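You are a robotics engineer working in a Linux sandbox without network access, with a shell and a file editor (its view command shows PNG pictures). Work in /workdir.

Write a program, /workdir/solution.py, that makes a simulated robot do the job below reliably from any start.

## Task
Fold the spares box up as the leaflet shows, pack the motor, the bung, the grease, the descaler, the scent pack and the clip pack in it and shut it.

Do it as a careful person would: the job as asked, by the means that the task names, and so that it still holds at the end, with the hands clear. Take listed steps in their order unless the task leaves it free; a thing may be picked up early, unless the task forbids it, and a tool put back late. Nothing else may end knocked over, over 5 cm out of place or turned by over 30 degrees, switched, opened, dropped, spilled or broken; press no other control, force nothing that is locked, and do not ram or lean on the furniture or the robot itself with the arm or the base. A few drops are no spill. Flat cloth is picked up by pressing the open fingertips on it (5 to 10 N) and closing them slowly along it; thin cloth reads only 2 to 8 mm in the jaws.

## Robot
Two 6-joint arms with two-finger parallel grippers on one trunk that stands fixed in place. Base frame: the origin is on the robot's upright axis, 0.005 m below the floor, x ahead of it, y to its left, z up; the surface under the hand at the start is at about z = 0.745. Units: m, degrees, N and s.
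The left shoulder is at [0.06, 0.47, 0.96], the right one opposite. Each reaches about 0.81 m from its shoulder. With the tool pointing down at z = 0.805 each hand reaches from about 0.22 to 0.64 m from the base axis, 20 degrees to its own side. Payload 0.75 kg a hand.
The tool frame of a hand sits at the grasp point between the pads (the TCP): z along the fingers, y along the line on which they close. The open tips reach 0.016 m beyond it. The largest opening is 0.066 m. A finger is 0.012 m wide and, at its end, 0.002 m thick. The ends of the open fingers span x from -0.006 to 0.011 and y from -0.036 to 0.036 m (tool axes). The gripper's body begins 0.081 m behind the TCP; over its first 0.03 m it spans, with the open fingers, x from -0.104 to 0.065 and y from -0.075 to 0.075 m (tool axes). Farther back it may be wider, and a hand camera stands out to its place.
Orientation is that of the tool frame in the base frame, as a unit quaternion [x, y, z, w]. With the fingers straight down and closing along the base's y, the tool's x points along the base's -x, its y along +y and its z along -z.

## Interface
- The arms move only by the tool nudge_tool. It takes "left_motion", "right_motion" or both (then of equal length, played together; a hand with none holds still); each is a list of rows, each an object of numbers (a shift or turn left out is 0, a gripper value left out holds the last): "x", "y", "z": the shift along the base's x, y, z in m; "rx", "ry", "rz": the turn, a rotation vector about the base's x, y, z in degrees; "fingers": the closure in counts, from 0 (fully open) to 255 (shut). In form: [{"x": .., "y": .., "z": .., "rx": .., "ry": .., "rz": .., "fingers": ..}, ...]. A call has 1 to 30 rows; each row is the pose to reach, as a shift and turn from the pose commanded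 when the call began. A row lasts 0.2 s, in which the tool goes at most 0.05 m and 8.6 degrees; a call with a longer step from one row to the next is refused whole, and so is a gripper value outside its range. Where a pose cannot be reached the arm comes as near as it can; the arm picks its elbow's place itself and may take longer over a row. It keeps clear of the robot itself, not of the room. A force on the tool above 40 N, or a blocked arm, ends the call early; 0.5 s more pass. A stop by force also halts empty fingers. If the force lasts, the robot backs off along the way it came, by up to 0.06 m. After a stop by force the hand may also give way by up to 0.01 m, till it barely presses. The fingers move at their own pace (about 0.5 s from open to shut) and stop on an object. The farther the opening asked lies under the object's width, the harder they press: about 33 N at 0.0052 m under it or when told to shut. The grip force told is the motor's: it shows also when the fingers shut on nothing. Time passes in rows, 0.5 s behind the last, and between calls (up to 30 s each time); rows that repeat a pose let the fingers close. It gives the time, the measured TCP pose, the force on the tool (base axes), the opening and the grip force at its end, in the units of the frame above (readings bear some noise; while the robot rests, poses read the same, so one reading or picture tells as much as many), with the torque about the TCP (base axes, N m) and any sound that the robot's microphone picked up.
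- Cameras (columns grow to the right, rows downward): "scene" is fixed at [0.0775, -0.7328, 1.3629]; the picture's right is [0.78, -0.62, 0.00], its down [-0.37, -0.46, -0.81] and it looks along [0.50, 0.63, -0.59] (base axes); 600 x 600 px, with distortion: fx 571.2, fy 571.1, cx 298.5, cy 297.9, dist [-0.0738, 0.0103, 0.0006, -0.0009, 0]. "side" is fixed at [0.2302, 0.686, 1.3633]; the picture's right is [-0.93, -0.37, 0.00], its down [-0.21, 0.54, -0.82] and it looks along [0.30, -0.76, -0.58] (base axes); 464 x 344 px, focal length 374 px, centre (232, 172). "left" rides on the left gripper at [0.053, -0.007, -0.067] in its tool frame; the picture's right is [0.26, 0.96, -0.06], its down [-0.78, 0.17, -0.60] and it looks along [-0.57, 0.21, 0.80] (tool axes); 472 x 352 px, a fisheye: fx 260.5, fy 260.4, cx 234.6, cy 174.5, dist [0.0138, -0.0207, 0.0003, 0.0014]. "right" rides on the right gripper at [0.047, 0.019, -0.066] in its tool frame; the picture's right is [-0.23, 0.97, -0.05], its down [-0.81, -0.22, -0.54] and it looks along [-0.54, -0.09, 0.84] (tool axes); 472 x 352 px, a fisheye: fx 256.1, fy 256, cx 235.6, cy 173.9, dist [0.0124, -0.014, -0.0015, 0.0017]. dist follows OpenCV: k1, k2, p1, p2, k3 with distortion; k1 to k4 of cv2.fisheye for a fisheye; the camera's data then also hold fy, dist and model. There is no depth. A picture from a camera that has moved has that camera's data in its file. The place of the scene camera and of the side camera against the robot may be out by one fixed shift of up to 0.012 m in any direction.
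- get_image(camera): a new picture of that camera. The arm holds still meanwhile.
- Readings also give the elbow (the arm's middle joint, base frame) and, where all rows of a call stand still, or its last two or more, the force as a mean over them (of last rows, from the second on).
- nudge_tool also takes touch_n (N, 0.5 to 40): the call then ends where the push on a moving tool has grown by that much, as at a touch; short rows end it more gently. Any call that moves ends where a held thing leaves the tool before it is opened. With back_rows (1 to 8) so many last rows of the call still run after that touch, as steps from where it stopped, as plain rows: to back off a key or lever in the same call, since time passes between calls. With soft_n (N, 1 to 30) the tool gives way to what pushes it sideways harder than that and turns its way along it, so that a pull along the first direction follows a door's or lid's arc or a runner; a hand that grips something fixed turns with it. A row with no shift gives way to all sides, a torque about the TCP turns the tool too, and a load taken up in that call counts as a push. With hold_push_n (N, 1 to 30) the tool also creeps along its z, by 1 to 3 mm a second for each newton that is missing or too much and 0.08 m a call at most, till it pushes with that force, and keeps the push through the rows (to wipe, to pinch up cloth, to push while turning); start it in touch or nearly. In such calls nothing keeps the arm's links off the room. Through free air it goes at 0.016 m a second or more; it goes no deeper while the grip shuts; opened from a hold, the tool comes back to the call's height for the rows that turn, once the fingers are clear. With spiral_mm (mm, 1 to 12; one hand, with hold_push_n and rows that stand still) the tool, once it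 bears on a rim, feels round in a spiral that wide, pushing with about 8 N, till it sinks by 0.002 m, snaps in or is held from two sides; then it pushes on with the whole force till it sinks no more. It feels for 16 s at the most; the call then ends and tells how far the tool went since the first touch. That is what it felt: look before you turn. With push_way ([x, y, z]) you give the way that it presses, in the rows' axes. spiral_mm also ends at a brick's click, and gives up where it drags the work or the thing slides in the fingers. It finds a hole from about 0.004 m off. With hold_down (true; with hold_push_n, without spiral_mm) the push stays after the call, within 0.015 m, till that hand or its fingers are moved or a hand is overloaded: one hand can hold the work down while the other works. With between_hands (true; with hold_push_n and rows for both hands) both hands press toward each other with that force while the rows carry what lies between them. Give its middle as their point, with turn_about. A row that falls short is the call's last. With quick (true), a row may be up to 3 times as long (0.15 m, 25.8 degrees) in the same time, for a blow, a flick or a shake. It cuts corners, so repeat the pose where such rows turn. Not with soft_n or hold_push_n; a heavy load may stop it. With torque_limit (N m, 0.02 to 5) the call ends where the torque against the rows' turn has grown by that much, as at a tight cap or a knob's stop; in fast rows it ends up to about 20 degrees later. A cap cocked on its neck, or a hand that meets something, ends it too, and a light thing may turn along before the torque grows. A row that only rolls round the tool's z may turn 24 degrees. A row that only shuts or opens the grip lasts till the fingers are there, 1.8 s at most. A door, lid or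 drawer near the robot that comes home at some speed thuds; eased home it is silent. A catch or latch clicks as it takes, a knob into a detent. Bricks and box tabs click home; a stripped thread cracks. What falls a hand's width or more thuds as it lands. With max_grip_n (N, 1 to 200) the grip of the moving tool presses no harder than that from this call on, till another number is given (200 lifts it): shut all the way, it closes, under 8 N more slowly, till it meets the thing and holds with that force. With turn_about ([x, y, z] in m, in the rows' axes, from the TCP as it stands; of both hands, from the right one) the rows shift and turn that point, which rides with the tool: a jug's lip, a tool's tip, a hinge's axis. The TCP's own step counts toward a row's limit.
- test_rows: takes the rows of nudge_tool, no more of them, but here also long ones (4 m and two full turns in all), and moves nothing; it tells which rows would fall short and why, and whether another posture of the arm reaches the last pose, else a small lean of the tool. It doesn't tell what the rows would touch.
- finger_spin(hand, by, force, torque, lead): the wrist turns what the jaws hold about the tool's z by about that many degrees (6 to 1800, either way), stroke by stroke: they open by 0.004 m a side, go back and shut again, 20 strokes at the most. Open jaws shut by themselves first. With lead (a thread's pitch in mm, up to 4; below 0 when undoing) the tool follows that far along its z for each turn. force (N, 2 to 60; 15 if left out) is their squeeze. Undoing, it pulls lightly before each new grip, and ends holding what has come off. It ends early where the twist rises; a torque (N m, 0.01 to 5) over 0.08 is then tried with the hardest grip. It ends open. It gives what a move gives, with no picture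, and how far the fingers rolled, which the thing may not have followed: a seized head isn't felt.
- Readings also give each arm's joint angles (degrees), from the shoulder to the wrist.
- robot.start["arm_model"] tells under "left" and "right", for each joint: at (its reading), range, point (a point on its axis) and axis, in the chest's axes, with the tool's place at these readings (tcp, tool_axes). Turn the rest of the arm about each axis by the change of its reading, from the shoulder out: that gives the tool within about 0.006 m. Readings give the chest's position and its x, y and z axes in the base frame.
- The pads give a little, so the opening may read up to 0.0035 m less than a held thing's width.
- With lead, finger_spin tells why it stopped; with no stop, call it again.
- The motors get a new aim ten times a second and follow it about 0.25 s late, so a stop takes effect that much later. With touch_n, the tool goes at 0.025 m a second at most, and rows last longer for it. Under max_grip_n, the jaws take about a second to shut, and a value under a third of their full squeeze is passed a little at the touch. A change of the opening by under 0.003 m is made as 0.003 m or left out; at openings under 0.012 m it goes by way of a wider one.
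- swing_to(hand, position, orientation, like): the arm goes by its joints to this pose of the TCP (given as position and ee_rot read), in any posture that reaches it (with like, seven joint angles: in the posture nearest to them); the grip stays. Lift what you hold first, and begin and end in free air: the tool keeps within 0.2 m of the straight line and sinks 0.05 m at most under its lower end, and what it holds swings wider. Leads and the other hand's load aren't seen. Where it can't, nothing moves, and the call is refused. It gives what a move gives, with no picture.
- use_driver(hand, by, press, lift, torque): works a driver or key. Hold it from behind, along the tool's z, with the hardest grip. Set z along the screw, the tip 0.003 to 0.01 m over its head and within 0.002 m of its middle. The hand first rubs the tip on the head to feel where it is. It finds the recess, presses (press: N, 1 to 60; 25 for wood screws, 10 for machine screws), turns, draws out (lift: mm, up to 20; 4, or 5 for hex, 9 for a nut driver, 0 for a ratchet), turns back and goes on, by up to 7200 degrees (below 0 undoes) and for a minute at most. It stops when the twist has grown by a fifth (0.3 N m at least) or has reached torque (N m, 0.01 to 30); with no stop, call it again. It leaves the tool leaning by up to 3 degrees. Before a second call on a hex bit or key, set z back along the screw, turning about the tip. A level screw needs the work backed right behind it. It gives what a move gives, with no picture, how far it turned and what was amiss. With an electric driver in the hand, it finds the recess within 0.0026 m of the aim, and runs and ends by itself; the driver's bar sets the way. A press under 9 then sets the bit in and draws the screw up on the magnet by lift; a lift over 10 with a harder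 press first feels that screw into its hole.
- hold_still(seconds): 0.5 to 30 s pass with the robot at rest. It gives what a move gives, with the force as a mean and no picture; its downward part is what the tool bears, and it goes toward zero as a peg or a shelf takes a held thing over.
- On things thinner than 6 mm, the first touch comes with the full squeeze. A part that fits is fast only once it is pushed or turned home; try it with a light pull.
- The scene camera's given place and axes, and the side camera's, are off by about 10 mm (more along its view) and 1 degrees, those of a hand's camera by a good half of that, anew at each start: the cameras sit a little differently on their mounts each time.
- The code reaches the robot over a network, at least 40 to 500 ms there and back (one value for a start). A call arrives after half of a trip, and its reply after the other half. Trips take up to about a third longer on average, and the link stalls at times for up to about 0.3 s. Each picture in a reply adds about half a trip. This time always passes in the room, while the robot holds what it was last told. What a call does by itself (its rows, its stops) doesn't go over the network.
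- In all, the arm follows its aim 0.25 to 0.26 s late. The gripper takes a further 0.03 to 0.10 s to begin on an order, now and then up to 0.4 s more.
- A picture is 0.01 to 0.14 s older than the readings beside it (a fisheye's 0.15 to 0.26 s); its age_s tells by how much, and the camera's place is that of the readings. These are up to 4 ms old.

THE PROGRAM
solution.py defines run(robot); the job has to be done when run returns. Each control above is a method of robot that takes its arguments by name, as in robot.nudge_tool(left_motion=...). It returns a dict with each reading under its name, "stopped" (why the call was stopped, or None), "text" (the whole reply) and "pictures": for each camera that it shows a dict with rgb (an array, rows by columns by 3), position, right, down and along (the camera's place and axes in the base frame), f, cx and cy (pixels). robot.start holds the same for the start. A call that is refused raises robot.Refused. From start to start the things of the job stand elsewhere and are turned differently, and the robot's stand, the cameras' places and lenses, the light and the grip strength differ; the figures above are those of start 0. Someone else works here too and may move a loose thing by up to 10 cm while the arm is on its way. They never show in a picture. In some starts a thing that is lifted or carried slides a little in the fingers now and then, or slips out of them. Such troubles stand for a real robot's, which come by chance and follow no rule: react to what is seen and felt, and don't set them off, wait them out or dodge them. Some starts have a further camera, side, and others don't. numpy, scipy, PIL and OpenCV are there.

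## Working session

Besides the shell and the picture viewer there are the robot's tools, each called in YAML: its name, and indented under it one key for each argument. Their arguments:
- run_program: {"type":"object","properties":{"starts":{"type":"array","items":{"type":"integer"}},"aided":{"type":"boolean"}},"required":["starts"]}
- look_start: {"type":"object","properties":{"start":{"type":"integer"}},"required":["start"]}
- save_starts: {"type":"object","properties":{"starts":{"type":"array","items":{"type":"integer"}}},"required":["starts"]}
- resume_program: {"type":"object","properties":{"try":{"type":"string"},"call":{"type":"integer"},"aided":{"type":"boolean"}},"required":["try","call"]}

Start 0 reads:
time_s: 0.0
left_position: [0.2736, 0.0947, 1.0676]
left_ee_rot: [0.002, 1.0, 0.01, -0.006]
left_force: [0.2, -0.2, 0.5]
left_wrist_torque: [0.01, 0.0, 0.02]
left_opening: 0.066
left_gripper_force: 0.1
left_joint angles: [60.4, 15.7, 0.0, 67.7, 0.1, 98.0, 60.1]
left_elbow: [0.128, 0.3499, 1.2332]
right_position: [0.3411, -0.2418, 1.0506]
right_ee_rot: [-0.001, 1.0, -0.005, -0.008]
right_force: [0.4, 0.2, -0.6]
right_wrist_torque: [0.0, 0.04, -0.02]
right_opening: 0.066
right_gripper_force: 0.0
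right_joint angles: [39.0, 1.2, 0.0, 90.3, 0.1, 89.6, 38.8]
right_elbow: [0.111, -0.4281, 1.2589]
chest position: [-0.0001, 0.0001, 0.96]
chest axes: [[1.0, 0.0001, 0.0], [-0.0001, 1.0, 0.0], [0.0, 0.0, 1.0]]
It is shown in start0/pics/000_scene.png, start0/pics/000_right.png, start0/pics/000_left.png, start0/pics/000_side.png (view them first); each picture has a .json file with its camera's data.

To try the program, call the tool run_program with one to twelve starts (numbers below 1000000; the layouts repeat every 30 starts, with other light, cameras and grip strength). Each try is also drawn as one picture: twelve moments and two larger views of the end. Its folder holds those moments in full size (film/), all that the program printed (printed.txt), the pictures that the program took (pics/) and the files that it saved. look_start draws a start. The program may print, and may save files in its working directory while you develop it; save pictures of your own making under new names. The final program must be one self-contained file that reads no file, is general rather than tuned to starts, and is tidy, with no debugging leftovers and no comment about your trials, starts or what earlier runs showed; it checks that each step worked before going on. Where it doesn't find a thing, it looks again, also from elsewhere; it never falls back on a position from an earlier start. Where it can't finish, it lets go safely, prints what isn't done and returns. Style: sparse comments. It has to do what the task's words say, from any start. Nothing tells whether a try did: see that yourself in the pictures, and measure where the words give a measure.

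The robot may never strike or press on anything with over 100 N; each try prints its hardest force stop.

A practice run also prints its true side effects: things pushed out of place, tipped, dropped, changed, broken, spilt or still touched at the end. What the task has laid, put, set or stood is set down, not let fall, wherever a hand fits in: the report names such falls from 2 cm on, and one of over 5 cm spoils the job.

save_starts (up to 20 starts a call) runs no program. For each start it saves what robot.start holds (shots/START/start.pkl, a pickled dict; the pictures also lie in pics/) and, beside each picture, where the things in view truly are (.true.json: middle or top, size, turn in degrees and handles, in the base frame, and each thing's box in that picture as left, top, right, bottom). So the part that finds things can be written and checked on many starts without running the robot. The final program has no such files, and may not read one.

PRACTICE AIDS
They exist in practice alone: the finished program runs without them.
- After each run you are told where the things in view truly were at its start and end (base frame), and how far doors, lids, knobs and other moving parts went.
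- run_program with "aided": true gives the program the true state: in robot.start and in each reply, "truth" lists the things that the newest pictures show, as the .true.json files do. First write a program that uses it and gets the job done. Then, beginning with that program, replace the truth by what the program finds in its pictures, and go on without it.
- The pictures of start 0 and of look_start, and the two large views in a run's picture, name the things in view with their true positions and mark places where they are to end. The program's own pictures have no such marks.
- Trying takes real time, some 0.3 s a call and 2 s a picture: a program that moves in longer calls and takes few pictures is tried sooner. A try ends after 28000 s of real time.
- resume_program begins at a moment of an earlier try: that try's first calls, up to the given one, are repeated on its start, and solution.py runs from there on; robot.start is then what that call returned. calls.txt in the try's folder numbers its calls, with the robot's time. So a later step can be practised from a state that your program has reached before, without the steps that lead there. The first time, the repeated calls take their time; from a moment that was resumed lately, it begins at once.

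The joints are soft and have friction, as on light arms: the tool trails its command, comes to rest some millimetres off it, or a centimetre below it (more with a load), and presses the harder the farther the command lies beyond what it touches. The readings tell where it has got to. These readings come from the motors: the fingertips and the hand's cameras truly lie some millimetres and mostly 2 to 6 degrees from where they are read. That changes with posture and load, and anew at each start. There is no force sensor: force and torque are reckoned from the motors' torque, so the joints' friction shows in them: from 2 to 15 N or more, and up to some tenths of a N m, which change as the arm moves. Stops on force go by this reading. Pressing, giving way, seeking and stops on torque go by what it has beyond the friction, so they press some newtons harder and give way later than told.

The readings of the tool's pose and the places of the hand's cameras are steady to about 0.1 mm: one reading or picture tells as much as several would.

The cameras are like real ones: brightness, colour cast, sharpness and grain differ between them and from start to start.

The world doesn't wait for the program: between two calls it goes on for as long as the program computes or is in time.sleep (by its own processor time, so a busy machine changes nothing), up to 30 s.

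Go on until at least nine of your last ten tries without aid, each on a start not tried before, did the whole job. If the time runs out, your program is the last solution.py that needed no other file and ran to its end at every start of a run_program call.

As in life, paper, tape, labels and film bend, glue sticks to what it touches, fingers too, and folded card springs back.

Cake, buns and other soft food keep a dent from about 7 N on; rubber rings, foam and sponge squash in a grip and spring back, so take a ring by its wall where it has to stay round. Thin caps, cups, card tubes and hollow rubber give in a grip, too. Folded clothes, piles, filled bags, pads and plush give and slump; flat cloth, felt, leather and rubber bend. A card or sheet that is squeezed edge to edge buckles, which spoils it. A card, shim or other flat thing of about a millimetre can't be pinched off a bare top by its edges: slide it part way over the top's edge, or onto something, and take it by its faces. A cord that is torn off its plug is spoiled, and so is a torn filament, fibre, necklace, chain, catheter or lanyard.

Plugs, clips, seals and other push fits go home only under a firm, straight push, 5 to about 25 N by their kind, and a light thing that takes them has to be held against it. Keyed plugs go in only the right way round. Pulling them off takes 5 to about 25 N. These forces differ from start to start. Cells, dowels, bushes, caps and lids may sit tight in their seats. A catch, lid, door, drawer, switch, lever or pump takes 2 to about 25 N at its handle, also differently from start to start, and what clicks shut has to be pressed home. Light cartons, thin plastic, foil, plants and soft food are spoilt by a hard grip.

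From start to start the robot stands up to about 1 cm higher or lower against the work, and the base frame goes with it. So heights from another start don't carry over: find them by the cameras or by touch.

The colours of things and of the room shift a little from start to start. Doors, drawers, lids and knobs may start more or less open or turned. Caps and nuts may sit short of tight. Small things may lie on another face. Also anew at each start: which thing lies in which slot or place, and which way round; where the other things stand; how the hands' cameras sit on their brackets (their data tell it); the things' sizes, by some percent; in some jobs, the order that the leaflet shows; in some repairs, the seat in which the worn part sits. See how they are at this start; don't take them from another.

```bash
cd /workdir && ls -laR . | head -50 && cat start0/pics/*.json; nproc; free -g; python3 --version
```

```text
.:
total 16
drwxr-xr-x  4 agent agent 4096 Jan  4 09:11 .
drwxr-xr-x 22 root  root  4096 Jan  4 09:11 ..
drwxr-xr-x  2 agent agent 4096 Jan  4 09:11 pics
drwxr-xr-x  3 agent agent 4096 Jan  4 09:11 start0

./pics:
total 8
drwxr-xr-x 2 agent agent 4096 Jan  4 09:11 .
drwxr-xr-x 4 agent agent 4096 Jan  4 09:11 ..

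./start0:
total 12
drwxr-xr-x 3 agent agent 4096 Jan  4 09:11 .
drwxr-xr-x 4 agent agent 4096 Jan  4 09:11 ..
drwxr-xr-x 2 agent agent 4096 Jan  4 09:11 pics

./start0/pics:
total 1256
drwxr-xr-x 2 agent agent   4096 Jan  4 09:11 .
drwxr-xr-x 3 agent agent   4096 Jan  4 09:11 ..
-rw-r--r-- 1 agent agent    272 Jan  1  1970 000_left.json
-rw-r--r-- 1 agent agent 246124 Jan  1  1970 000_left.png
-rw-r--r-- 1 agent agent    276 Jan  1  1970 000_right.json
-rw-r--r-- 1 agent agent 248127 Jan  1  1970 000_right.png
-rw-r--r-- 1 agent agent    277 Jan  1  1970 000_scene.json
-rw-r--r-- 1 agent agent 506036 Jan  1  1970 000_scene.png
-rw-r--r-- 1 agent agent    196 Jan  1  1970 000_side.json
-rw-r--r-- 1 agent agent 250069 Jan  1  1970 000_side.png
{"position": [0.2215, 0.087, 1.1345], "right": [-0.2527, 0.9637, 0.0864], "down": [0.7897, 0.1538, 0.594], "along": [0.5592, 0.2183, -0.7998], "f": 260.5, "cx": 234.6, "cy": 174.5, "fy": 260.4, "dist": [0.0138, -0.0207, 0.0003, 0.0014], "model": "fisheye", "age_s": 0.249}{"position": [0.2951, -0.2225, 1.1182], "right": [0.2276, 0.9732, 0.0322], "down": [0.8208, -0.2095, 0.5314], "along": [0.5238, -0.0946, -0.8465], "f": 256.1, "cx": 235.6, "cy": 173.9, "fy": 256.0, "dist": [0.0124, -0.014, -0.0015, 0.0017], "model": "fisheye", "age_s": 0.246}{"position": [0.0775, -0.7328, 1.3629], "right": [0.7808, -0.6248, 0.0], "down": [-0.3689, -0.461, -0.8071], "along": [0.5043, 0.6302, -0.5904], "f": 571.2, "cx": 298.5, "cy": 297.9, "fy": 571.1, "dist": [-0.0738, 0.0103, 0.0006, -0.0009, 0], "model": "radial", "age_s": 0.087}{"position": [0.2302, 0.686, 1.3633], "right": [-0.9298, -0.3681, 0.0], "down": [-0.2121, 0.5358, -0.8173], "along": [0.3009, -0.7599, -0.5762], "f": 374.1, "cx": 232.0, "cy": 172.0, "age_s": 0.1}2
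               total        used        free      shared  buff/cache   available
Mem:               3           0           3           0           0           3
Swap:              0           0           0
Python 3.13.15
```

View /workdir/start0/pics/000_scene.png

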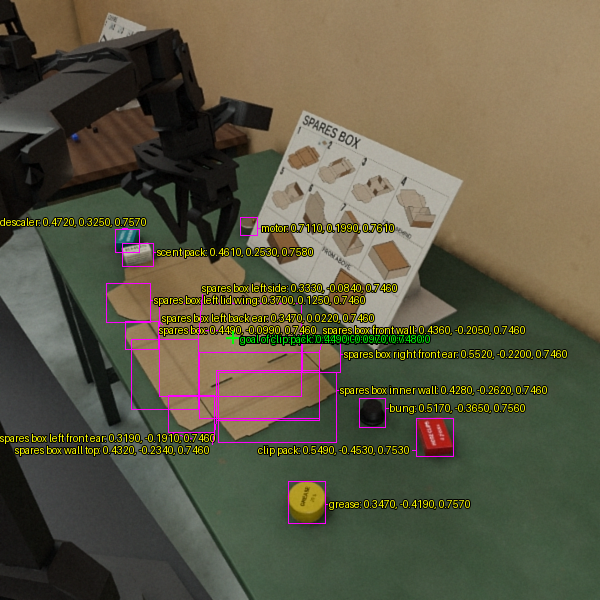

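View /workdir/start0/pics/000_right.png

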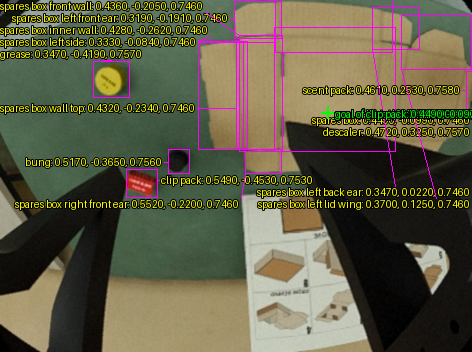

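View /workdir/start0/pics/000_left.png

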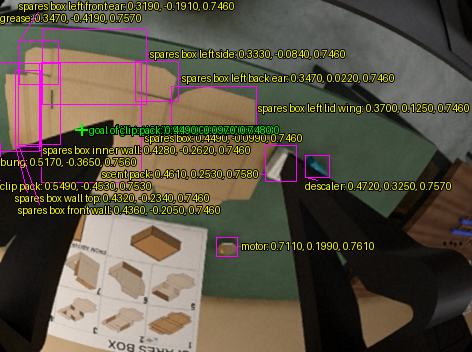

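View /workdir/start0/pics/000_side.png

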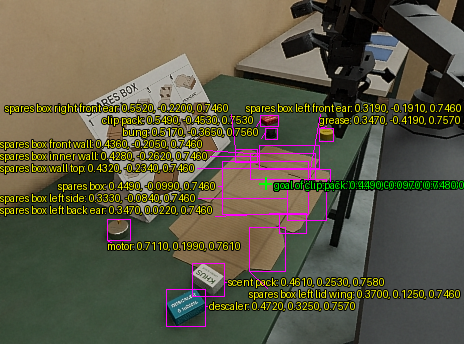

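save_starts:
  starts: [0,1,2,3,4,5,6,7,8,9,10,11]

```text
shots/0: start.pkl, pics/000_scene.true.json, pics/000_right.true.json, pics/000_left.true.json, pics/000_side.true.json
shots/1: start.pkl, pics/000_scene.true.json, pics/000_right.true.json, pics/000_left.true.json, pics/000_side.true.json
shots/2: start.pkl, pics/000_scene.true.json, pics/000_right.true.json, pics/000_left.true.json, pics/000_side.true.json
shots/3: start.pkl, pics/000_scene.true.json, pics/000_right.true.json, pics/000_left.true.json, pics/000_side.true.json
shots/4: start.pkl, pics/000_scene.true.json, pics/000_right.true.json, pics/000_left.true.json, pics/000_side.true.json
shots/5: start.pkl, pics/000_scene.true.json, pics/000_right.true.json, pics/000_left.true.json, pics/000_side.true.json
shots/6: start.pkl, pics/000_scene.true.json, pics/000_right.true.json, pics/000_left.true.json, pics/000_side.true.json
shots/7: start.pkl, pics/000_scene.true.json, pics/000_right.true.json, pics/000_left.true.json, pics/000_side.true.json
shots/8: start.pkl, pics/000_scene.true.json, pics/000_right.true.json, pics/000_left.true.json, pics/000_side.true.json
shots/9: start.pkl, pics/000_scene.true.json, pics/000_right.true.json, pics/000_left.true.json, pics/000_side.true.json
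shots/10: start.pkl, pics/000_scene.true.json, pics/000_right.true.json, pics/000_left.true.json, pics/000_side.true.json
shots/11: start.pkl, pics/000_scene.true.json, pics/000_right.true.json, pics/000_left.true.json, pics/000_side.true.json
```

```bash
cd /workdir && ls shots/0 shots/0/pics && cat shots/0/pics/000_scene.true.json && python3 -c "
import pickle
s=pickle.load(open('shots/0/start.pkl','rb'))
for k,v in s.items():
    if k=='pictures':
        for c,p in v.items(): print(c,{a:(b if a!='rgb' else b.shape) for a,b in p.items()})
    else: print(k,v)
"; pip list 2>/dev/null
```

```text
shots/0:
pics
start.pkl

shots/0/pics:
000_left.json
000_left.png
000_left.true.json
000_right.json
000_right.png
000_right.true.json
000_scene.json
000_scene.png
000_scene.true.json
000_side.json
000_side.png
000_side.true.json
{"time_s": 0.0, "things": [{"name": "spares box", "centre": [0.449, -0.099, 0.746], "size": [0.183, 0.163, 0.003], "yaw": -7.0, "tilt": 0, "foot_top_z": [0.745, 0.748], "box": [159, 303, 301, 396]}, {"name": "motor", "centre": [0.711, 0.199, 0.761], "size": [0.048, 0.048, 0.031], "yaw": -169.0, "tilt": 0, "foot_top_z": [0.745, 0.776], "box": [240, 217, 257, 235]}, {"name": "spares box inside", "top": [0.449, -0.097, 0.748], "size": [0.156, 0.126], "yaw": -7.0}, {"name": "bung", "centre": [0.517, -0.365, 0.756], "size": [0.038, 0.038, 0.022], "yaw": -32.0, "tilt": 0, "foot_top_z": [0.745, 0.767], "box": [359, 398, 385, 427]}, {"name": "grease", "centre": [0.347, -0.419, 0.757], "size": [0.045, 0.045, 0.023], "yaw": 35.0, "tilt": 0, "foot_top_z": [0.745, 0.768], "box": [288, 481, 325, 523]}, {"name": "descaler", "centre": [0.472, 0.325, 0.757], "size": [0.06, 0.039, 0.023], "yaw": -125.0, "tilt": 0, "foot_top_z": [0.745, 0.768], "box": [115, 229, 139, 252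]}, {"name": "scent pack", "centre": [0.461, 0.253, 0.758], "size": [0.055, 0.034, 0.026], "yaw": -16.0, "tilt": 0, "foot_top_z": [0.745, 0.771], "box": [122, 243, 153, 266]}, {"name": "clip pack", "centre": [0.549, -0.453, 0.753], "size": [0.052, 0.036, 0.017], "yaw": 55.0, "tilt": 0, "foot_top_z": [0.745, 0.762], "box": [416, 418, 453, 456]}, {"name": "spares box left front ear", "centre": [0.319, -0.191, 0.746], "handles": [[0.327, -0.215, 0.746]], "moves": "turns", "axis": [-0.99, 0.13, 0.0], "pivot": [0.322, -0.162, 0.746], "now": -0.0, "shut_open": [90.0, 0.0], "box": [168, 395, 214, 432]}, {"name": "spares box inner wall", "centre": [0.428, -0.262, 0.746], "handles": [[0.426, -0.279, 0.746]], "moves": "turns", "axis": [-0.99, 0.13, 0.0], "pivot": [0.432, -0.237, 0.746], "now": -0.0, "shut_open": [90.0, 0.0], "box": [218, 372, 336, 442]}, {"name": "spares box wall top", "centre": [0.432, -0.234, 0.746], "moves": "turns", "axis": [-0.99, 0.13, 0.0], "pivot": [0.432, -0.23, 0.746], "now": -0.0, "shut_open": [90.0, 0.0], "box": [216, 370, 319, 420]}, {"name": "spares box front wall", "centre": [0.436, -0.205, 0.746], "moves": "turns", "axis": [-0.99, 0.13, 0.0], "pivot": [0.439, -0.18, 0.746], "now": -0.0, "shut_open": [90.0, 0.0], "box": [199, 352, 319, 418]}, {"name": "spares box left back ear", "centre": [0.347, 0.022, 0.746], "handles": [[0.359, 0.042, 0.746]], "moves": "turns", "axis": [0.99, -0.13, 0.0], "pivot": [0.342, -0.006, 0.746], "now": 0.0, "shut_open": [90.0, 0.0], "box": [125, 321, 158, 349]}, {"name": "spares box left lid wing", "centre": [0.37, 0.125, 0.746], "handles": [[0.356, 0.139, 0.746]], "moves": "turns", "axis": [0.13, 0.99, 0.0], "pivot": [0.389, 0.12, 0.746], "now": 0.0, "shut_open": [90.0, 0.0], "box": [106, 283, 150, 322]}, {"name": "spares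 box left side", "centre": [0.333, -0.084, 0.746], "moves": "turns", "axis": [0.13, 0.99, 0.0], "pivot": [0.358, -0.087, 0.746], "now": 0.0, "shut_open": [90.0, 0.0], "box": [131, 339, 198, 409]}, {"name": "spares box right front ear", "centre": [0.552, -0.22, 0.746], "handles": [[0.545, -0.242, 0.746]], "moves": "turns", "axis": [-0.99, 0.13, 0.0], "pivot": [0.556, -0.191, 0.746], "now": -0.0, "shut_open": [90.0, 0.0], "box": [302, 340, 340, 372]}]}stopped None
text time_s: 0.0
left_position: [0.2736, 0.0947, 1.0676]
left_ee_rot: [0.002, 1.0, 0.01, -0.006]
left_force: [0.2, -0.2, 0.5]
left_wrist_torque: [0.01, 0.0, 0.02]
left_opening: 0.066
left_gripper_force: 0.1
left_joint angles: [60.4, 15.7, 0.0, 67.7, 0.1, 98.0, 60.1]
left_elbow: [0.128, 0.3499, 1.2332]
right_position: [0.3411, -0.2418, 1.0506]
right_ee_rot: [-0.001, 1.0, -0.005, -0.008]
right_force: [0.4, 0.2, -0.6]
right_wrist_torque: [0.0, 0.04, -0.02]
right_opening: 0.066
right_gripper_force: 0.0
right_joint angles: [39.0, 1.2, 0.0, 90.3, 0.1, 89.6, 38.8]
right_elbow: [0.111, -0.4281, 1.2589]
chest position: [-0.0001, 0.0001, 0.96]
chest axes: [[1.0, 0.0001, 0.0], [-0.0001, 1.0, 0.0], [0.0, 0.0, 1.0]]
time_s 0.0
left_position [0.2736, 0.0947, 1.0676]
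left_ee_rot [0.002, 1.0, 0.01, -0.006]
left_force [0.2, -0.2, 0.5]
left_wrist_torque [0.01, 0.0, 0.02]
left_opening 0.066
left_gripper_force 0.1
left_joint angles [60.4, 15.7, 0.0, 67.7, 0.1, 98.0, 60.1]
left_elbow [0.128, 0.3499, 1.2332]
right_position [0.3411, -0.2418, 1.0506]
right_ee_rot [-0.001, 1.0, -0.005, -0.008]
right_force [0.4, 0.2, -0.6]
right_wrist_torque [0.0, 0.04, -0.02]
right_opening 0.066
right_gripper_force 0.0
right_joint angles [39.0, 1.2, 0.0, 90.3, 0.1, 89.6, 38.8]
right_elbow [0.111, -0.4281, 1.2589]
chest position [-0.0001, 0.0001, 0.96]
chest axes [[1.0, 0.0001, 0.0], [-0.0001, 1.0, 0.0], [0.0, 0.0, 1.0]]
scene {'position': array([ 0.0775, -0.7328,  1.3629]), 'right': array([ 0.7808, -0.6248,  0.    ]), 'down': array([-0.3689, -0.461 , -0.8071]), 'along': array([ 0.5043,  0.6302, -0.5904]), 'f': 571.2, 'cx': 298.5, 'cy': 297.9, 'fy': 571.1, 'dist': array([-0.0738,  0.0103,  0.0006, -0.0009,  0.    ]), 'model': 'radial', 'age_s': 0.087, 'rgb': (600, 600, 3)}
right {'position': array([ 0.2951, -0.2225,  1.1182]), 'right': array([0.2276, 0.9732, 0.0322]), 'down': array([ 0.8208, -0.2095,  0.5314]), 'along': array([ 0.5238, -0.0946, -0.8465]), 'f': 256.1, 'cx': 235.6, 'cy': 173.9, 'fy': 256.0, 'dist': array([ 0.0124, -0.014 , -0.0015,  0.0017]), 'model': 'fisheye', 'age_s': 0.246, 'rgb': (352, 472, 3)}
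left {'position': array([0.2215, 0.087 , 1.1345]), 'right': array([-0.2527,  0.9637,  0.0864]), 'down': array([0.7897, 0.1538, 0.594 ]), 'along': array([ 0.5592,  0.2183, -0.7998]), 'f': 260.5, 'cx': 234.6, 'cy': 174.5, 'fy': 260.4, 'dist': array([ 0.0138, -0.0207,  0.0003,  0.0014]), 'model': 'fisheye', 'age_s': 0.249, 'rgb': (352, 472, 3)}
side {'position': array([0.2302, 0.686 , 1.3633]), 'right': array([-0.9298, -0.3681,  0.    ]), 'down': array([-0.2121,  0.5358, -0.8173]), 'along': array([ 0.3009, -0.7599, -0.5762]), 'f': 374.1, 'cx': 232.0, 'cy': 172.0, 'age_s': 0.1, 'rgb': (344, 464, 3)}
arm_model {'left': {'at': [60.35, 15.69, 0.0, 67.67, 0.09, 97.97, 60.12], 'range': [[-175.0, 175.0], [-104.0, 70.0], [0.0, 0.0], [2.0, 178.0], [-175.0, 175.0], [-105.0, 126.0], [-175.0, 175.0]], 'point': [[0.06, 0.47, -0.0481], [0.06, 0.47, 0.0], [0.06, 0.47, 0.0], [0.1285, 0.3496, 0.2727], [0.2268, 0.177, 0.2958], [0.2759, 0.0907, 0.3074], [0.2745, 0.0927, 0.2026]], 'axis': [[0.0, 0.0, -1.0], [0.8691, 0.4946, 0.0], [0.0, 0.0, 0.0], [0.8691, 0.4946, 0.0], [-0.4913, 0.8633, -0.1155], [0.8692, 0.4945, -0.0016], [0.0129, -0.0195, 0.9997]], 'slides': [False, False, False, False, False, False, False], 'tcp': [0.2734, 0.0946, 0.1077], 'tool_axes': [[-0.9999, 0.0033, 0.0122], [0.0035, 0.9998, 0.0195], [-0.0121, 0.0195, -0.9997]]}, 'right': {'at': [39.02, 1.25, 0.0, 90.32, 0.12, 89.56, 38.84], 'range': [[-175.0, 175.0], [-104.0, 70.0], [0.0, 0.0], [2.0, 178.0], [-175.0, 175.0], [-105.0, 126.0], [-175.0, 175.0]], 'point': [[0.06, -0.47, -0.048], [0.06, -0.47, 0.0], [0.06, -0.47, 0.0], [0.1113, -0.4284, 0.2986], [0.2667, -0.3025, 0.2932], [0.3443, -0.2396, 0.2904], [0.3426, -0.2407, 0.1857]], 'axis': [[0.0, 0.0, 1.0], [-0.6296, 0.7769, 0.0], [0.0, 0.0, 0.0], [-0.6296, 0.7769, 0.0], [0.7766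, 0.6294, -0.0274], [-0.6296, 0.777, 0.002], [-0.0165, -0.0108, -0.9998]], 'slides': [False, False, False, False, False, False, False], 'tcp': [0.3411, -0.2418, 0.0907], 'tool_axes': [[-0.9999, -0.0022, 0.0158], [-0.0024, 0.9999, -0.0108], [-0.0157, -0.0108, -0.9998]]}}
```

View /workdir/shots/0/pics/000_scene.png

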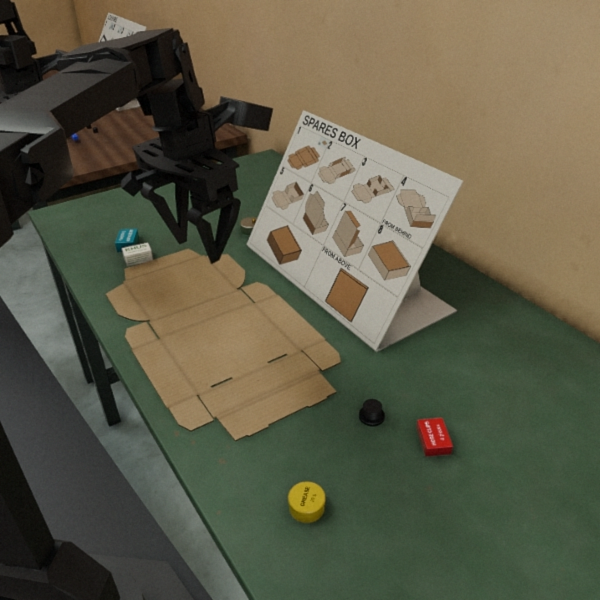

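```bash
cd /workdir && mkdir -p tmp && python3 -c "
import cv2,numpy as np
im=cv2.imread('shots/0/pics/000_scene.png')
cv2.imwrite('tmp/a.png',cv2.resize(im[100:360,235:475],None,fx=4.5,fy=4.5,interpolation=cv2.INTER_CUBIC))
cv2.imwrite('tmp/b.png',cv2.resize(im[230:460,90:360],None,fx=4.5,fy=4.5,interpolation=cv2.INTER_CUBIC))
ims=[cv2.resize(cv2.imread(f'shots/{i}/pics/000_scene.png'),(480,480),interpolation=cv2.INTER_AREA) for i in range(12)]
cv2.imwrite('tmp/c.png',np.vstack([np.hstack(ims[i*4:i*4+4]) for i in range(3)]))
"
python3 - <<'E'
import json,glob
for i in range(12):
    d={}
    for f in glob.glob(f'/workdir/shots/{i}/pics/*.true.json'):
        for t in json.load(open(f))['things']:
            t.pop('box',None); d[t['name']]=t
    print('== start',i)
    for k,t in d.items():
        if i<1 or 'moves' not in t: print('  ',t)
E
```

```text
== start 0
   {'name': 'spares box', 'centre': [0.449, -0.099, 0.746], 'size': [0.183, 0.163, 0.003], 'yaw': -7.0, 'tilt': 0, 'foot_top_z': [0.745, 0.748]}
   {'name': 'motor', 'centre': [0.711, 0.199, 0.761], 'size': [0.048, 0.048, 0.031], 'yaw': -169.0, 'tilt': 0, 'foot_top_z': [0.745, 0.776]}
   {'name': 'spares box inside', 'top': [0.449, -0.097, 0.748], 'size': [0.156, 0.126], 'yaw': -7.0}
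   {'name': 'bung', 'centre': [0.517, -0.365, 0.756], 'size': [0.038, 0.038, 0.022], 'yaw': -32.0, 'tilt': 0, 'foot_top_z': [0.745, 0.767]}
   {'name': 'grease', 'centre': [0.347, -0.419, 0.757], 'size': [0.045, 0.045, 0.023], 'yaw': 35.0, 'tilt': 0, 'foot_top_z': [0.745, 0.768]}
   {'name': 'descaler', 'centre': [0.472, 0.325, 0.757], 'size': [0.06, 0.039, 0.023], 'yaw': -125.0, 'tilt': 0, 'foot_top_z': [0.745, 0.768]}
   {'name': 'scent pack', 'centre': [0.461, 0.253, 0.758], 'size': [0.055, 0.034, 0.026], 'yaw': -16.0, 'tilt': 0, 'foot_top_z': [0.745, 0.771]}
   {'name': 'clip pack', 'centre': [0.549, -0.453, 0.753], 'size': [0.052, 0.036, 0.017], 'yaw': 55.0, 'tilt': 0, 'foot_top_z': [0.745, 0.762]}
   {'name': 'spares box left front ear', 'centre': [0.319, -0.191, 0.746], 'handles': [[0.327, -0.215, 0.746]], 'moves': 'turns', 'axis': [-0.99, 0.13, 0.0], 'pivot': [0.322, -0.162, 0.746], 'now': -0.0, 'shut_open': [90.0, 0.0]}
   {'name': 'spares box inner wall', 'centre': [0.428, -0.262, 0.746], 'handles': [[0.426, -0.279, 0.746]], 'moves': 'turns', 'axis': [-0.99, 0.13, 0.0], 'pivot': [0.432, -0.237, 0.746], 'now': -0.0, 'shut_open': [90.0, 0.0]}
   {'name': 'spares box wall top', 'centre': [0.432, -0.234, 0.746], 'moves': 'turns', 'axis': [-0.99, 0.13, 0.0], 'pivot': [0.432, -0.23, 0.746], 'now': -0.0, 'shut_open': [90.0, 0.0]}
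   {'name': 'spares box front wall', 'centre': [0.436, -0.205, 0.746], 'moves': 'turns', 'axis': [-0.99, 0.13, 0.0], 'pivot': [0.439, -0.18, 0.746], 'now': -0.0, 'shut_open': [90.0, 0.0]}
   {'name': 'spares box left back ear', 'centre': [0.347, 0.022, 0.746], 'handles': [[0.359, 0.042, 0.746]], 'moves': 'turns', 'axis': [0.99, -0.13, 0.0], 'pivot': [0.342, -0.006, 0.746], 'now': 0.0, 'shut_open': [90.0, 0.0]}
   {'name': 'spares box left lid wing', 'centre': [0.37, 0.125, 0.746], 'handles': [[0.356, 0.139, 0.746]], 'moves': 'turns', 'axis': [0.13, 0.99, 0.0], 'pivot': [0.389, 0.12, 0.746], 'now': 0.0, 'shut_open': [90.0, 0.0]}
   {'name': 'spares box left side', 'centre': [0.333, -0.084, 0.746], 'moves': 'turns', 'axis': [0.13, 0.99, 0.0], 'pivot': [0.358, -0.087, 0.746], 'now': 0.0, 'shut_open': [90.0, 0.0]}
   {'name': 'spares box right front ear', 'centre': [0.552, -0.22, 0.746], 'handles': [[0.545, -0.242, 0.746]], 'moves': 'turns', 'axis': [-0.99, 0.13, 0.0], 'pivot': [0.556, -0.191, 0.746], 'now': -0.0, 'shut_open': [90.0, 0.0]}
== start 1
   {'name': 'spares box', 'centre': [0.377, -0.1, 0.738], 'size': [0.183, 0.163, 0.003], 'yaw': 35.0, 'tilt': 0, 'foot_top_z': [0.736, 0.739]}
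   {'name': 'motor', 'centre': [0.465, 0.216, 0.751], 'size': [0.05, 0.05, 0.029], 'yaw': 7.0, 'tilt': 0, 'foot_top_z': [0.736, 0.765]}
   {'name': 'spares box inside', 'top': [0.376, -0.098, 0.739], 'size': [0.156, 0.126], 'yaw': 35.0}
   {'name': 'bung', 'centre': [0.289, 0.251, 0.747], 'size': [0.038, 0.038, 0.022], 'yaw': -149.0, 'tilt': 0, 'foot_top_z': [0.736, 0.758]}
   {'name': 'grease', 'centre': [0.556, 0.251, 0.747], 'size': [0.041, 0.041, 0.022], 'yaw': -7.0, 'tilt': 0, 'foot_top_z': [0.736, 0.758]}
   {'name': 'descaler', 'centre': [0.307, -0.421, 0.746], 'size': [0.059, 0.038, 0.021], 'yaw': 95.0, 'tilt': 0, 'foot_top_z': [0.736, 0.757]}
   {'name': 'scent pack', 'centre': [0.248, -0.324, 0.749], 'size': [0.058, 0.036, 0.025], 'yaw': 139.0, 'tilt': 0, 'foot_top_z': [0.736, 0.761]}
   {'name': 'clip pack', 'centre': [0.392, -0.506, 0.745], 'size': [0.054, 0.038, 0.018], 'yaw': 137.0, 'tilt': 0, 'foot_top_z': [0.736, 0.754]}
== start 2
   {'name': 'spares box', 'centre': [0.472, -0.07, 0.748], 'size': [0.183, 0.163, 0.003], 'yaw': -2.0, 'tilt': 0, 'foot_top_z': [0.747, 0.75]}
   {'name': 'motor', 'centre': [0.503, -0.35, 0.761], 'size': [0.045, 0.045, 0.029], 'yaw': 38.0, 'tilt': 0, 'foot_top_z': [0.747, 0.776]}
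   {'name': 'spares box inside', 'top': [0.472, -0.068, 0.75], 'size': [0.156, 0.126], 'yaw': -2.0}
   {'name': 'bung', 'centre': [0.584, -0.3, 0.758], 'size': [0.038, 0.038, 0.022], 'yaw': 153.0, 'tilt': 0, 'foot_top_z': [0.747, 0.769]}
   {'name': 'grease', 'centre': [0.636, 0.077, 0.758], 'size': [0.045, 0.045, 0.022], 'yaw': 122.0, 'tilt': 0, 'foot_top_z': [0.747, 0.769]}
   {'name': 'descaler', 'centre': [0.612, -0.409, 0.757], 'size': [0.062, 0.04, 0.021], 'yaw': -150.0, 'tilt': 0, 'foot_top_z': [0.747, 0.767]}
   {'name': 'scent pack', 'centre': [0.488, 0.497, 0.76], 'size': [0.061, 0.038, 0.026], 'yaw': -37.0, 'tilt': 0, 'foot_top_z': [0.747, 0.772]}
   {'name': 'clip pack', 'centre': [0.469, 0.369, 0.755], 'size': [0.05, 0.035, 0.017], 'yaw': 156.0, 'tilt': 0, 'foot_top_z': [0.747, 0.764]}
== start 3
   {'name': 'spares box', 'centre': [0.446, -0.017, 0.746], 'size': [0.183, 0.163, 0.003], 'yaw': 3.0, 'tilt': 0, 'foot_top_z': [0.744, 0.747]}
   {'name': 'motor', 'centre': [0.511, 0.396, 0.76], 'size': [0.05, 0.05, 0.03], 'yaw': -137.0, 'tilt': 0, 'foot_top_z': [0.744, 0.775]}
   {'name': 'spares box inside', 'top': [0.445, -0.016, 0.747], 'size': [0.156, 0.126], 'yaw': 3.0}
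   {'name': 'bung', 'centre': [0.626, 0.237, 0.755], 'size': [0.038, 0.038, 0.022], 'yaw': -154.0, 'tilt': 0, 'foot_top_z': [0.744, 0.766]}
   {'name': 'grease', 'centre': [0.635, -0.257, 0.755], 'size': [0.045, 0.045, 0.021], 'yaw': 52.0, 'tilt': 0, 'foot_top_z': [0.744, 0.766]}
   {'name': 'descaler', 'centre': [0.347, -0.3, 0.756], 'size': [0.065, 0.042, 0.022], 'yaw': -48.0, 'tilt': 0, 'foot_top_z': [0.744, 0.767]}
   {'name': 'scent pack', 'centre': [0.552, -0.412, 0.757], 'size': [0.063, 0.039, 0.025], 'yaw': -125.0, 'tilt': 0, 'foot_top_z': [0.744, 0.77]}
   {'name': 'clip pack', 'centre': [0.731, 0.333, 0.754], 'size': [0.05, 0.035, 0.019], 'yaw': -74.0, 'tilt': 0, 'foot_top_z': [0.744, 0.763]}
== start 4
   {'name': 'spares box', 'centre': [0.48, 0.002, 0.743], 'size': [0.183, 0.163, 0.003], 'yaw': 6.0, 'tilt': 0, 'foot_top_z': [0.741, 0.744]}
   {'name': 'motor', 'centre': [0.584, -0.396, 0.756], 'size': [0.045, 0.045, 0.03], 'yaw': -173.0, 'tilt': 0, 'foot_top_z': [0.741, 0.771]}
   {'name': 'spares box inside', 'top': [0.479, 0.003, 0.744], 'size': [0.156, 0.126], 'yaw': 6.0}
   {'name': 'bung', 'centre': [0.609, 0.478, 0.752], 'size': [0.038, 0.038, 0.022], 'yaw': -38.0, 'tilt': 0, 'foot_top_z': [0.741, 0.763]}
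   {'name': 'grease', 'centre': [0.486, 0.399, 0.752], 'size': [0.042, 0.042, 0.022], 'yaw': -113.0, 'tilt': 0, 'foot_top_z': [0.741, 0.763]}
   {'name': 'descaler', 'centre': [0.516, -0.324, 0.753], 'size': [0.065, 0.042, 0.023], 'yaw': 49.0, 'tilt': 0, 'foot_top_z': [0.741, 0.764]}
   {'name': 'scent pack', 'centre': [0.656, 0.149, 0.754], 'size': [0.056, 0.035, 0.024], 'yaw': -162.0, 'tilt': 0, 'foot_top_z': [0.741, 0.766]}
   {'name': 'clip pack', 'centre': [0.598, -0.251, 0.75], 'size': [0.051, 0.035, 0.017], 'yaw': -141.0, 'tilt': 0, 'foot_top_z': [0.741, 0.758]}
== start 5
   {'name': 'spares box', 'centre': [0.441, -0.019, 0.737], 'size': [0.183, 0.163, 0.003], 'yaw': 23.0, 'tilt': 0, 'foot_top_z': [0.736, 0.739]}
   {'name': 'motor', 'centre': [0.377, 0.462, 0.75], 'size': [0.05, 0.05, 0.029], 'yaw': -144.0, 'tilt': 0, 'foot_top_z': [0.736, 0.765]}
   {'name': 'spares box inside', 'top': [0.44, -0.018, 0.739], 'size': [0.156, 0.126], 'yaw': 23.0}
   {'name': 'bung', 'centre': [0.411, -0.296, 0.747], 'size': [0.038, 0.038, 0.022], 'yaw': -5.0, 'tilt': 0, 'foot_top_z': [0.736, 0.758]}
   {'name': 'grease', 'centre': [0.634, 0.261, 0.746], 'size': [0.041, 0.041, 0.021], 'yaw': -15.0, 'tilt': 0, 'foot_top_z': [0.736, 0.757]}
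   {'name': 'descaler', 'centre': [0.536, -0.295, 0.746], 'size': [0.065, 0.042, 0.021], 'yaw': 62.0, 'tilt': 0, 'foot_top_z': [0.736, 0.757]}
   {'name': 'scent pack', 'centre': [0.36, 0.365, 0.748], 'size': [0.061, 0.038, 0.025], 'yaw': 23.0, 'tilt': 0, 'foot_top_z': [0.736, 0.761]}
   {'name': 'clip pack', 'centre': [0.518, -0.425, 0.744], 'size': [0.055, 0.038, 0.017], 'yaw': -135.0, 'tilt': 0, 'foot_top_z': [0.736, 0.753]}
== start 6
   {'name': 'spares box', 'centre': [0.436, -0.074, 0.741], 'size': [0.183, 0.163, 0.003], 'yaw': -16.0, 'tilt': 0, 'foot_top_z': [0.739, 0.742]}
   {'name': 'motor', 'centre': [0.591, 0.278, 0.754], 'size': [0.048, 0.048, 0.029], 'yaw': -99.0, 'tilt': 0, 'foot_top_z': [0.739, 0.768]}
   {'name': 'spares box inside', 'top': [0.437, -0.073, 0.742], 'size': [0.156, 0.126], 'yaw': -16.0}
   {'name': 'bung', 'centre': [0.345, 0.268, 0.75], 'size': [0.038, 0.038, 0.022], 'yaw': -150.0, 'tilt': 0, 'foot_top_z': [0.739, 0.761]}
   {'name': 'grease', 'centre': [0.329, -0.358, 0.751], 'size': [0.041, 0.041, 0.024], 'yaw': 41.0, 'tilt': 0, 'foot_top_z': [0.739, 0.763]}
   {'name': 'descaler', 'centre': [0.372, 0.404, 0.751], 'size': [0.067, 0.043, 0.024], 'yaw': -113.0, 'tilt': 0, 'foot_top_z': [0.739, 0.763]}
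   {'name': 'scent pack', 'centre': [0.627, -0.24, 0.752], 'size': [0.063, 0.039, 0.025], 'yaw': 36.0, 'tilt': 0, 'foot_top_z': [0.739, 0.764]}
   {'name': 'clip pack', 'centre': [0.424, -0.437, 0.748], 'size': [0.05, 0.035, 0.017], 'yaw': -45.0, 'tilt': 0, 'foot_top_z': [0.739, 0.756]}
== start 7
   {'name': 'spares box', 'centre': [0.439, 0.125, 0.738], 'size': [0.183, 0.163, 0.003], 'yaw': -160.0, 'tilt': 0, 'foot_top_z': [0.737, 0.74]}
   {'name': 'motor', 'centre': [0.368, -0.149, 0.753], 'size': [0.049, 0.049, 0.032], 'yaw': -162.0, 'tilt': 0, 'foot_top_z': [0.737, 0.769]}
   {'name': 'spares box inside', 'top': [0.439, 0.124, 0.74], 'size': [0.156, 0.126], 'yaw': -160.0}
   {'name': 'bung', 'centre': [0.561, 0.364, 0.748], 'size': [0.038, 0.038, 0.022], 'yaw': 156.0, 'tilt': 0, 'foot_top_z': [0.737, 0.759]}
   {'name': 'grease', 'centre': [0.292, 0.389, 0.748], 'size': [0.042, 0.042, 0.023], 'yaw': -93.0, 'tilt': 0, 'foot_top_z': [0.737, 0.76]}
   {'name': 'descaler', 'centre': [0.625, -0.367, 0.747], 'size': [0.06, 0.039, 0.02], 'yaw': -46.0, 'tilt': 0, 'foot_top_z': [0.737, 0.757]}
   {'name': 'scent pack', 'centre': [0.382, -0.268, 0.749], 'size': [0.06, 0.037, 0.025], 'yaw': -18.0, 'tilt': 0, 'foot_top_z': [0.737, 0.761]}
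   {'name': 'clip pack', 'centre': [0.537, 0.473, 0.745], 'size': [0.048, 0.034, 0.018], 'yaw': 51.0, 'tilt': 0, 'foot_top_z': [0.737, 0.754]}
== start 8
   {'name': 'spares box', 'centre': [0.452, -0.018, 0.749], 'size': [0.183, 0.163, 0.003], 'yaw': -17.0, 'tilt': 0, 'foot_top_z': [0.748, 0.751]}
   {'name': 'motor', 'centre': [0.302, -0.352, 0.764], 'size': [0.048, 0.048, 0.032], 'yaw': -159.0, 'tilt': 0, 'foot_top_z': [0.748, 0.78]}
   {'name': 'spares box inside', 'top': [0.452, -0.016, 0.751], 'size': [0.156, 0.126], 'yaw': -17.0}
   {'name': 'bung', 'centre': [0.329, 0.436, 0.759], 'size': [0.038, 0.038, 0.022], 'yaw': -87.0, 'tilt': 0, 'foot_top_z': [0.748, 0.77]}
   {'name': 'grease', 'centre': [0.3, -0.278, 0.759], 'size': [0.042, 0.042, 0.023], 'yaw': 116.0, 'tilt': 0, 'foot_top_z': [0.748, 0.771]}
   {'name': 'descaler', 'centre': [0.45, 0.458, 0.758], 'size': [0.06, 0.039, 0.021], 'yaw': 178.0, 'tilt': 0, 'foot_top_z': [0.748, 0.769]}
   {'name': 'scent pack', 'centre': [0.403, -0.283, 0.762], 'size': [0.06, 0.037, 0.028], 'yaw': -82.0, 'tilt': 0, 'foot_top_z': [0.748, 0.776]}
   {'name': 'clip pack', 'centre': [0.476, 0.348, 0.757], 'size': [0.053, 0.036, 0.017], 'yaw': 161.0, 'tilt': 0, 'foot_top_z': [0.748, 0.765]}
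== start 9
   {'name': 'spares box', 'centre': [0.418, 0.032, 0.743], 'size': [0.183, 0.163, 0.003], 'yaw': 30.0, 'tilt': 0, 'foot_top_z': [0.741, 0.744]}
   {'name': 'motor', 'centre': [0.4, -0.255, 0.756], 'size': [0.047, 0.047, 0.03], 'yaw': -109.0, 'tilt': 0, 'foot_top_z': [0.741, 0.771]}
   {'name': 'spares box inside', 'top': [0.417, 0.033, 0.744], 'size': [0.156, 0.126], 'yaw': 30.0}
   {'name': 'bung', 'centre': [0.418, 0.424, 0.752], 'size': [0.038, 0.038, 0.022], 'yaw': -152.0, 'tilt': 0, 'foot_top_z': [0.741, 0.763]}
   {'name': 'grease', 'centre': [0.54, 0.238, 0.752], 'size': [0.042, 0.042, 0.021], 'yaw': -14.0, 'tilt': 0, 'foot_top_z': [0.741, 0.763]}
   {'name': 'descaler', 'centre': [0.611, 0.452, 0.753], 'size': [0.062, 0.04, 0.024], 'yaw': -144.0, 'tilt': 0, 'foot_top_z': [0.741, 0.765]}
   {'name': 'scent pack', 'centre': [0.362, -0.318, 0.754], 'size': [0.063, 0.039, 0.025], 'yaw': -29.0, 'tilt': 0, 'foot_top_z': [0.741, 0.766]}
   {'name': 'clip pack', 'centre': [0.643, -0.133, 0.749], 'size': [0.055, 0.038, 0.017], 'yaw': 63.0, 'tilt': 0, 'foot_top_z': [0.741, 0.758]}
== start 10
   {'name': 'spares box', 'centre': [0.438, 0.024, 0.749], 'size': [0.183, 0.163, 0.003], 'yaw': 5.0, 'tilt': 0, 'foot_top_z': [0.747, 0.75]}
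   {'name': 'motor', 'centre': [0.434, 0.399, 0.761], 'size': [0.05, 0.05, 0.028], 'yaw': 7.0, 'tilt': 0, 'foot_top_z': [0.747, 0.775]}
   {'name': 'spares box inside', 'top': [0.438, 0.025, 0.75], 'size': [0.156, 0.126], 'yaw': 5.0}
   {'name': 'bung', 'centre': [0.593, 0.334, 0.758], 'size': [0.038, 0.038, 0.022], 'yaw': -61.0, 'tilt': 0, 'foot_top_z': [0.747, 0.769]}
   {'name': 'grease', 'centre': [0.73, -0.281, 0.759], 'size': [0.044, 0.044, 0.023], 'yaw': -81.0, 'tilt': 0, 'foot_top_z': [0.747, 0.77]}
   {'name': 'descaler', 'centre': [0.444, -0.445, 0.758], 'size': [0.063, 0.041, 0.021], 'yaw': 59.0, 'tilt': 0, 'foot_top_z': [0.747, 0.768]}
   {'name': 'scent pack', 'centre': [0.425, 0.501, 0.759], 'size': [0.056, 0.035, 0.024], 'yaw': 87.0, 'tilt': 0, 'foot_top_z': [0.747, 0.771]}
   {'name': 'clip pack', 'centre': [0.371, -0.322, 0.756], 'size': [0.056, 0.039, 0.018], 'yaw': -46.0, 'tilt': 0, 'foot_top_z': [0.747, 0.765]}
== start 11
   {'name': 'spares box', 'centre': [0.45, 0.072, 0.732], 'size': [0.183, 0.163, 0.003], 'yaw': -29.0, 'tilt': 0, 'foot_top_z': [0.73, 0.733]}
   {'name': 'motor', 'centre': [0.271, -0.252, 0.745], 'size': [0.047, 0.047, 0.03], 'yaw': 78.0, 'tilt': 0, 'foot_top_z': [0.73, 0.76]}
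   {'name': 'spares box inside', 'top': [0.451, 0.073, 0.733], 'size': [0.156, 0.126], 'yaw': -29.0}
   {'name': 'bung', 'centre': [0.67, 0.401, 0.741], 'size': [0.038, 0.038, 0.022], 'yaw': -159.0, 'tilt': 0, 'foot_top_z': [0.73, 0.752]}
   {'name': 'grease', 'centre': [0.531, -0.258, 0.742], 'size': [0.041, 0.041, 0.023], 'yaw': 2.0, 'tilt': 0, 'foot_top_z': [0.73, 0.753]}
   {'name': 'descaler', 'centre': [0.526, 0.452, 0.742], 'size': [0.058, 0.038, 0.023], 'yaw': -75.0, 'tilt': 0, 'foot_top_z': [0.73, 0.753]}
   {'name': 'scent pack', 'centre': [0.31, -0.363, 0.743], 'size': [0.061, 0.038, 0.024], 'yaw': 109.0, 'tilt': 0, 'foot_top_z': [0.73, 0.755]}
   {'name': 'clip pack', 'centre': [0.4, 0.356, 0.74], 'size': [0.051, 0.035, 0.019], 'yaw': -57.0, 'tilt': 0, 'foot_top_z': [0.73, 0.749]}
```

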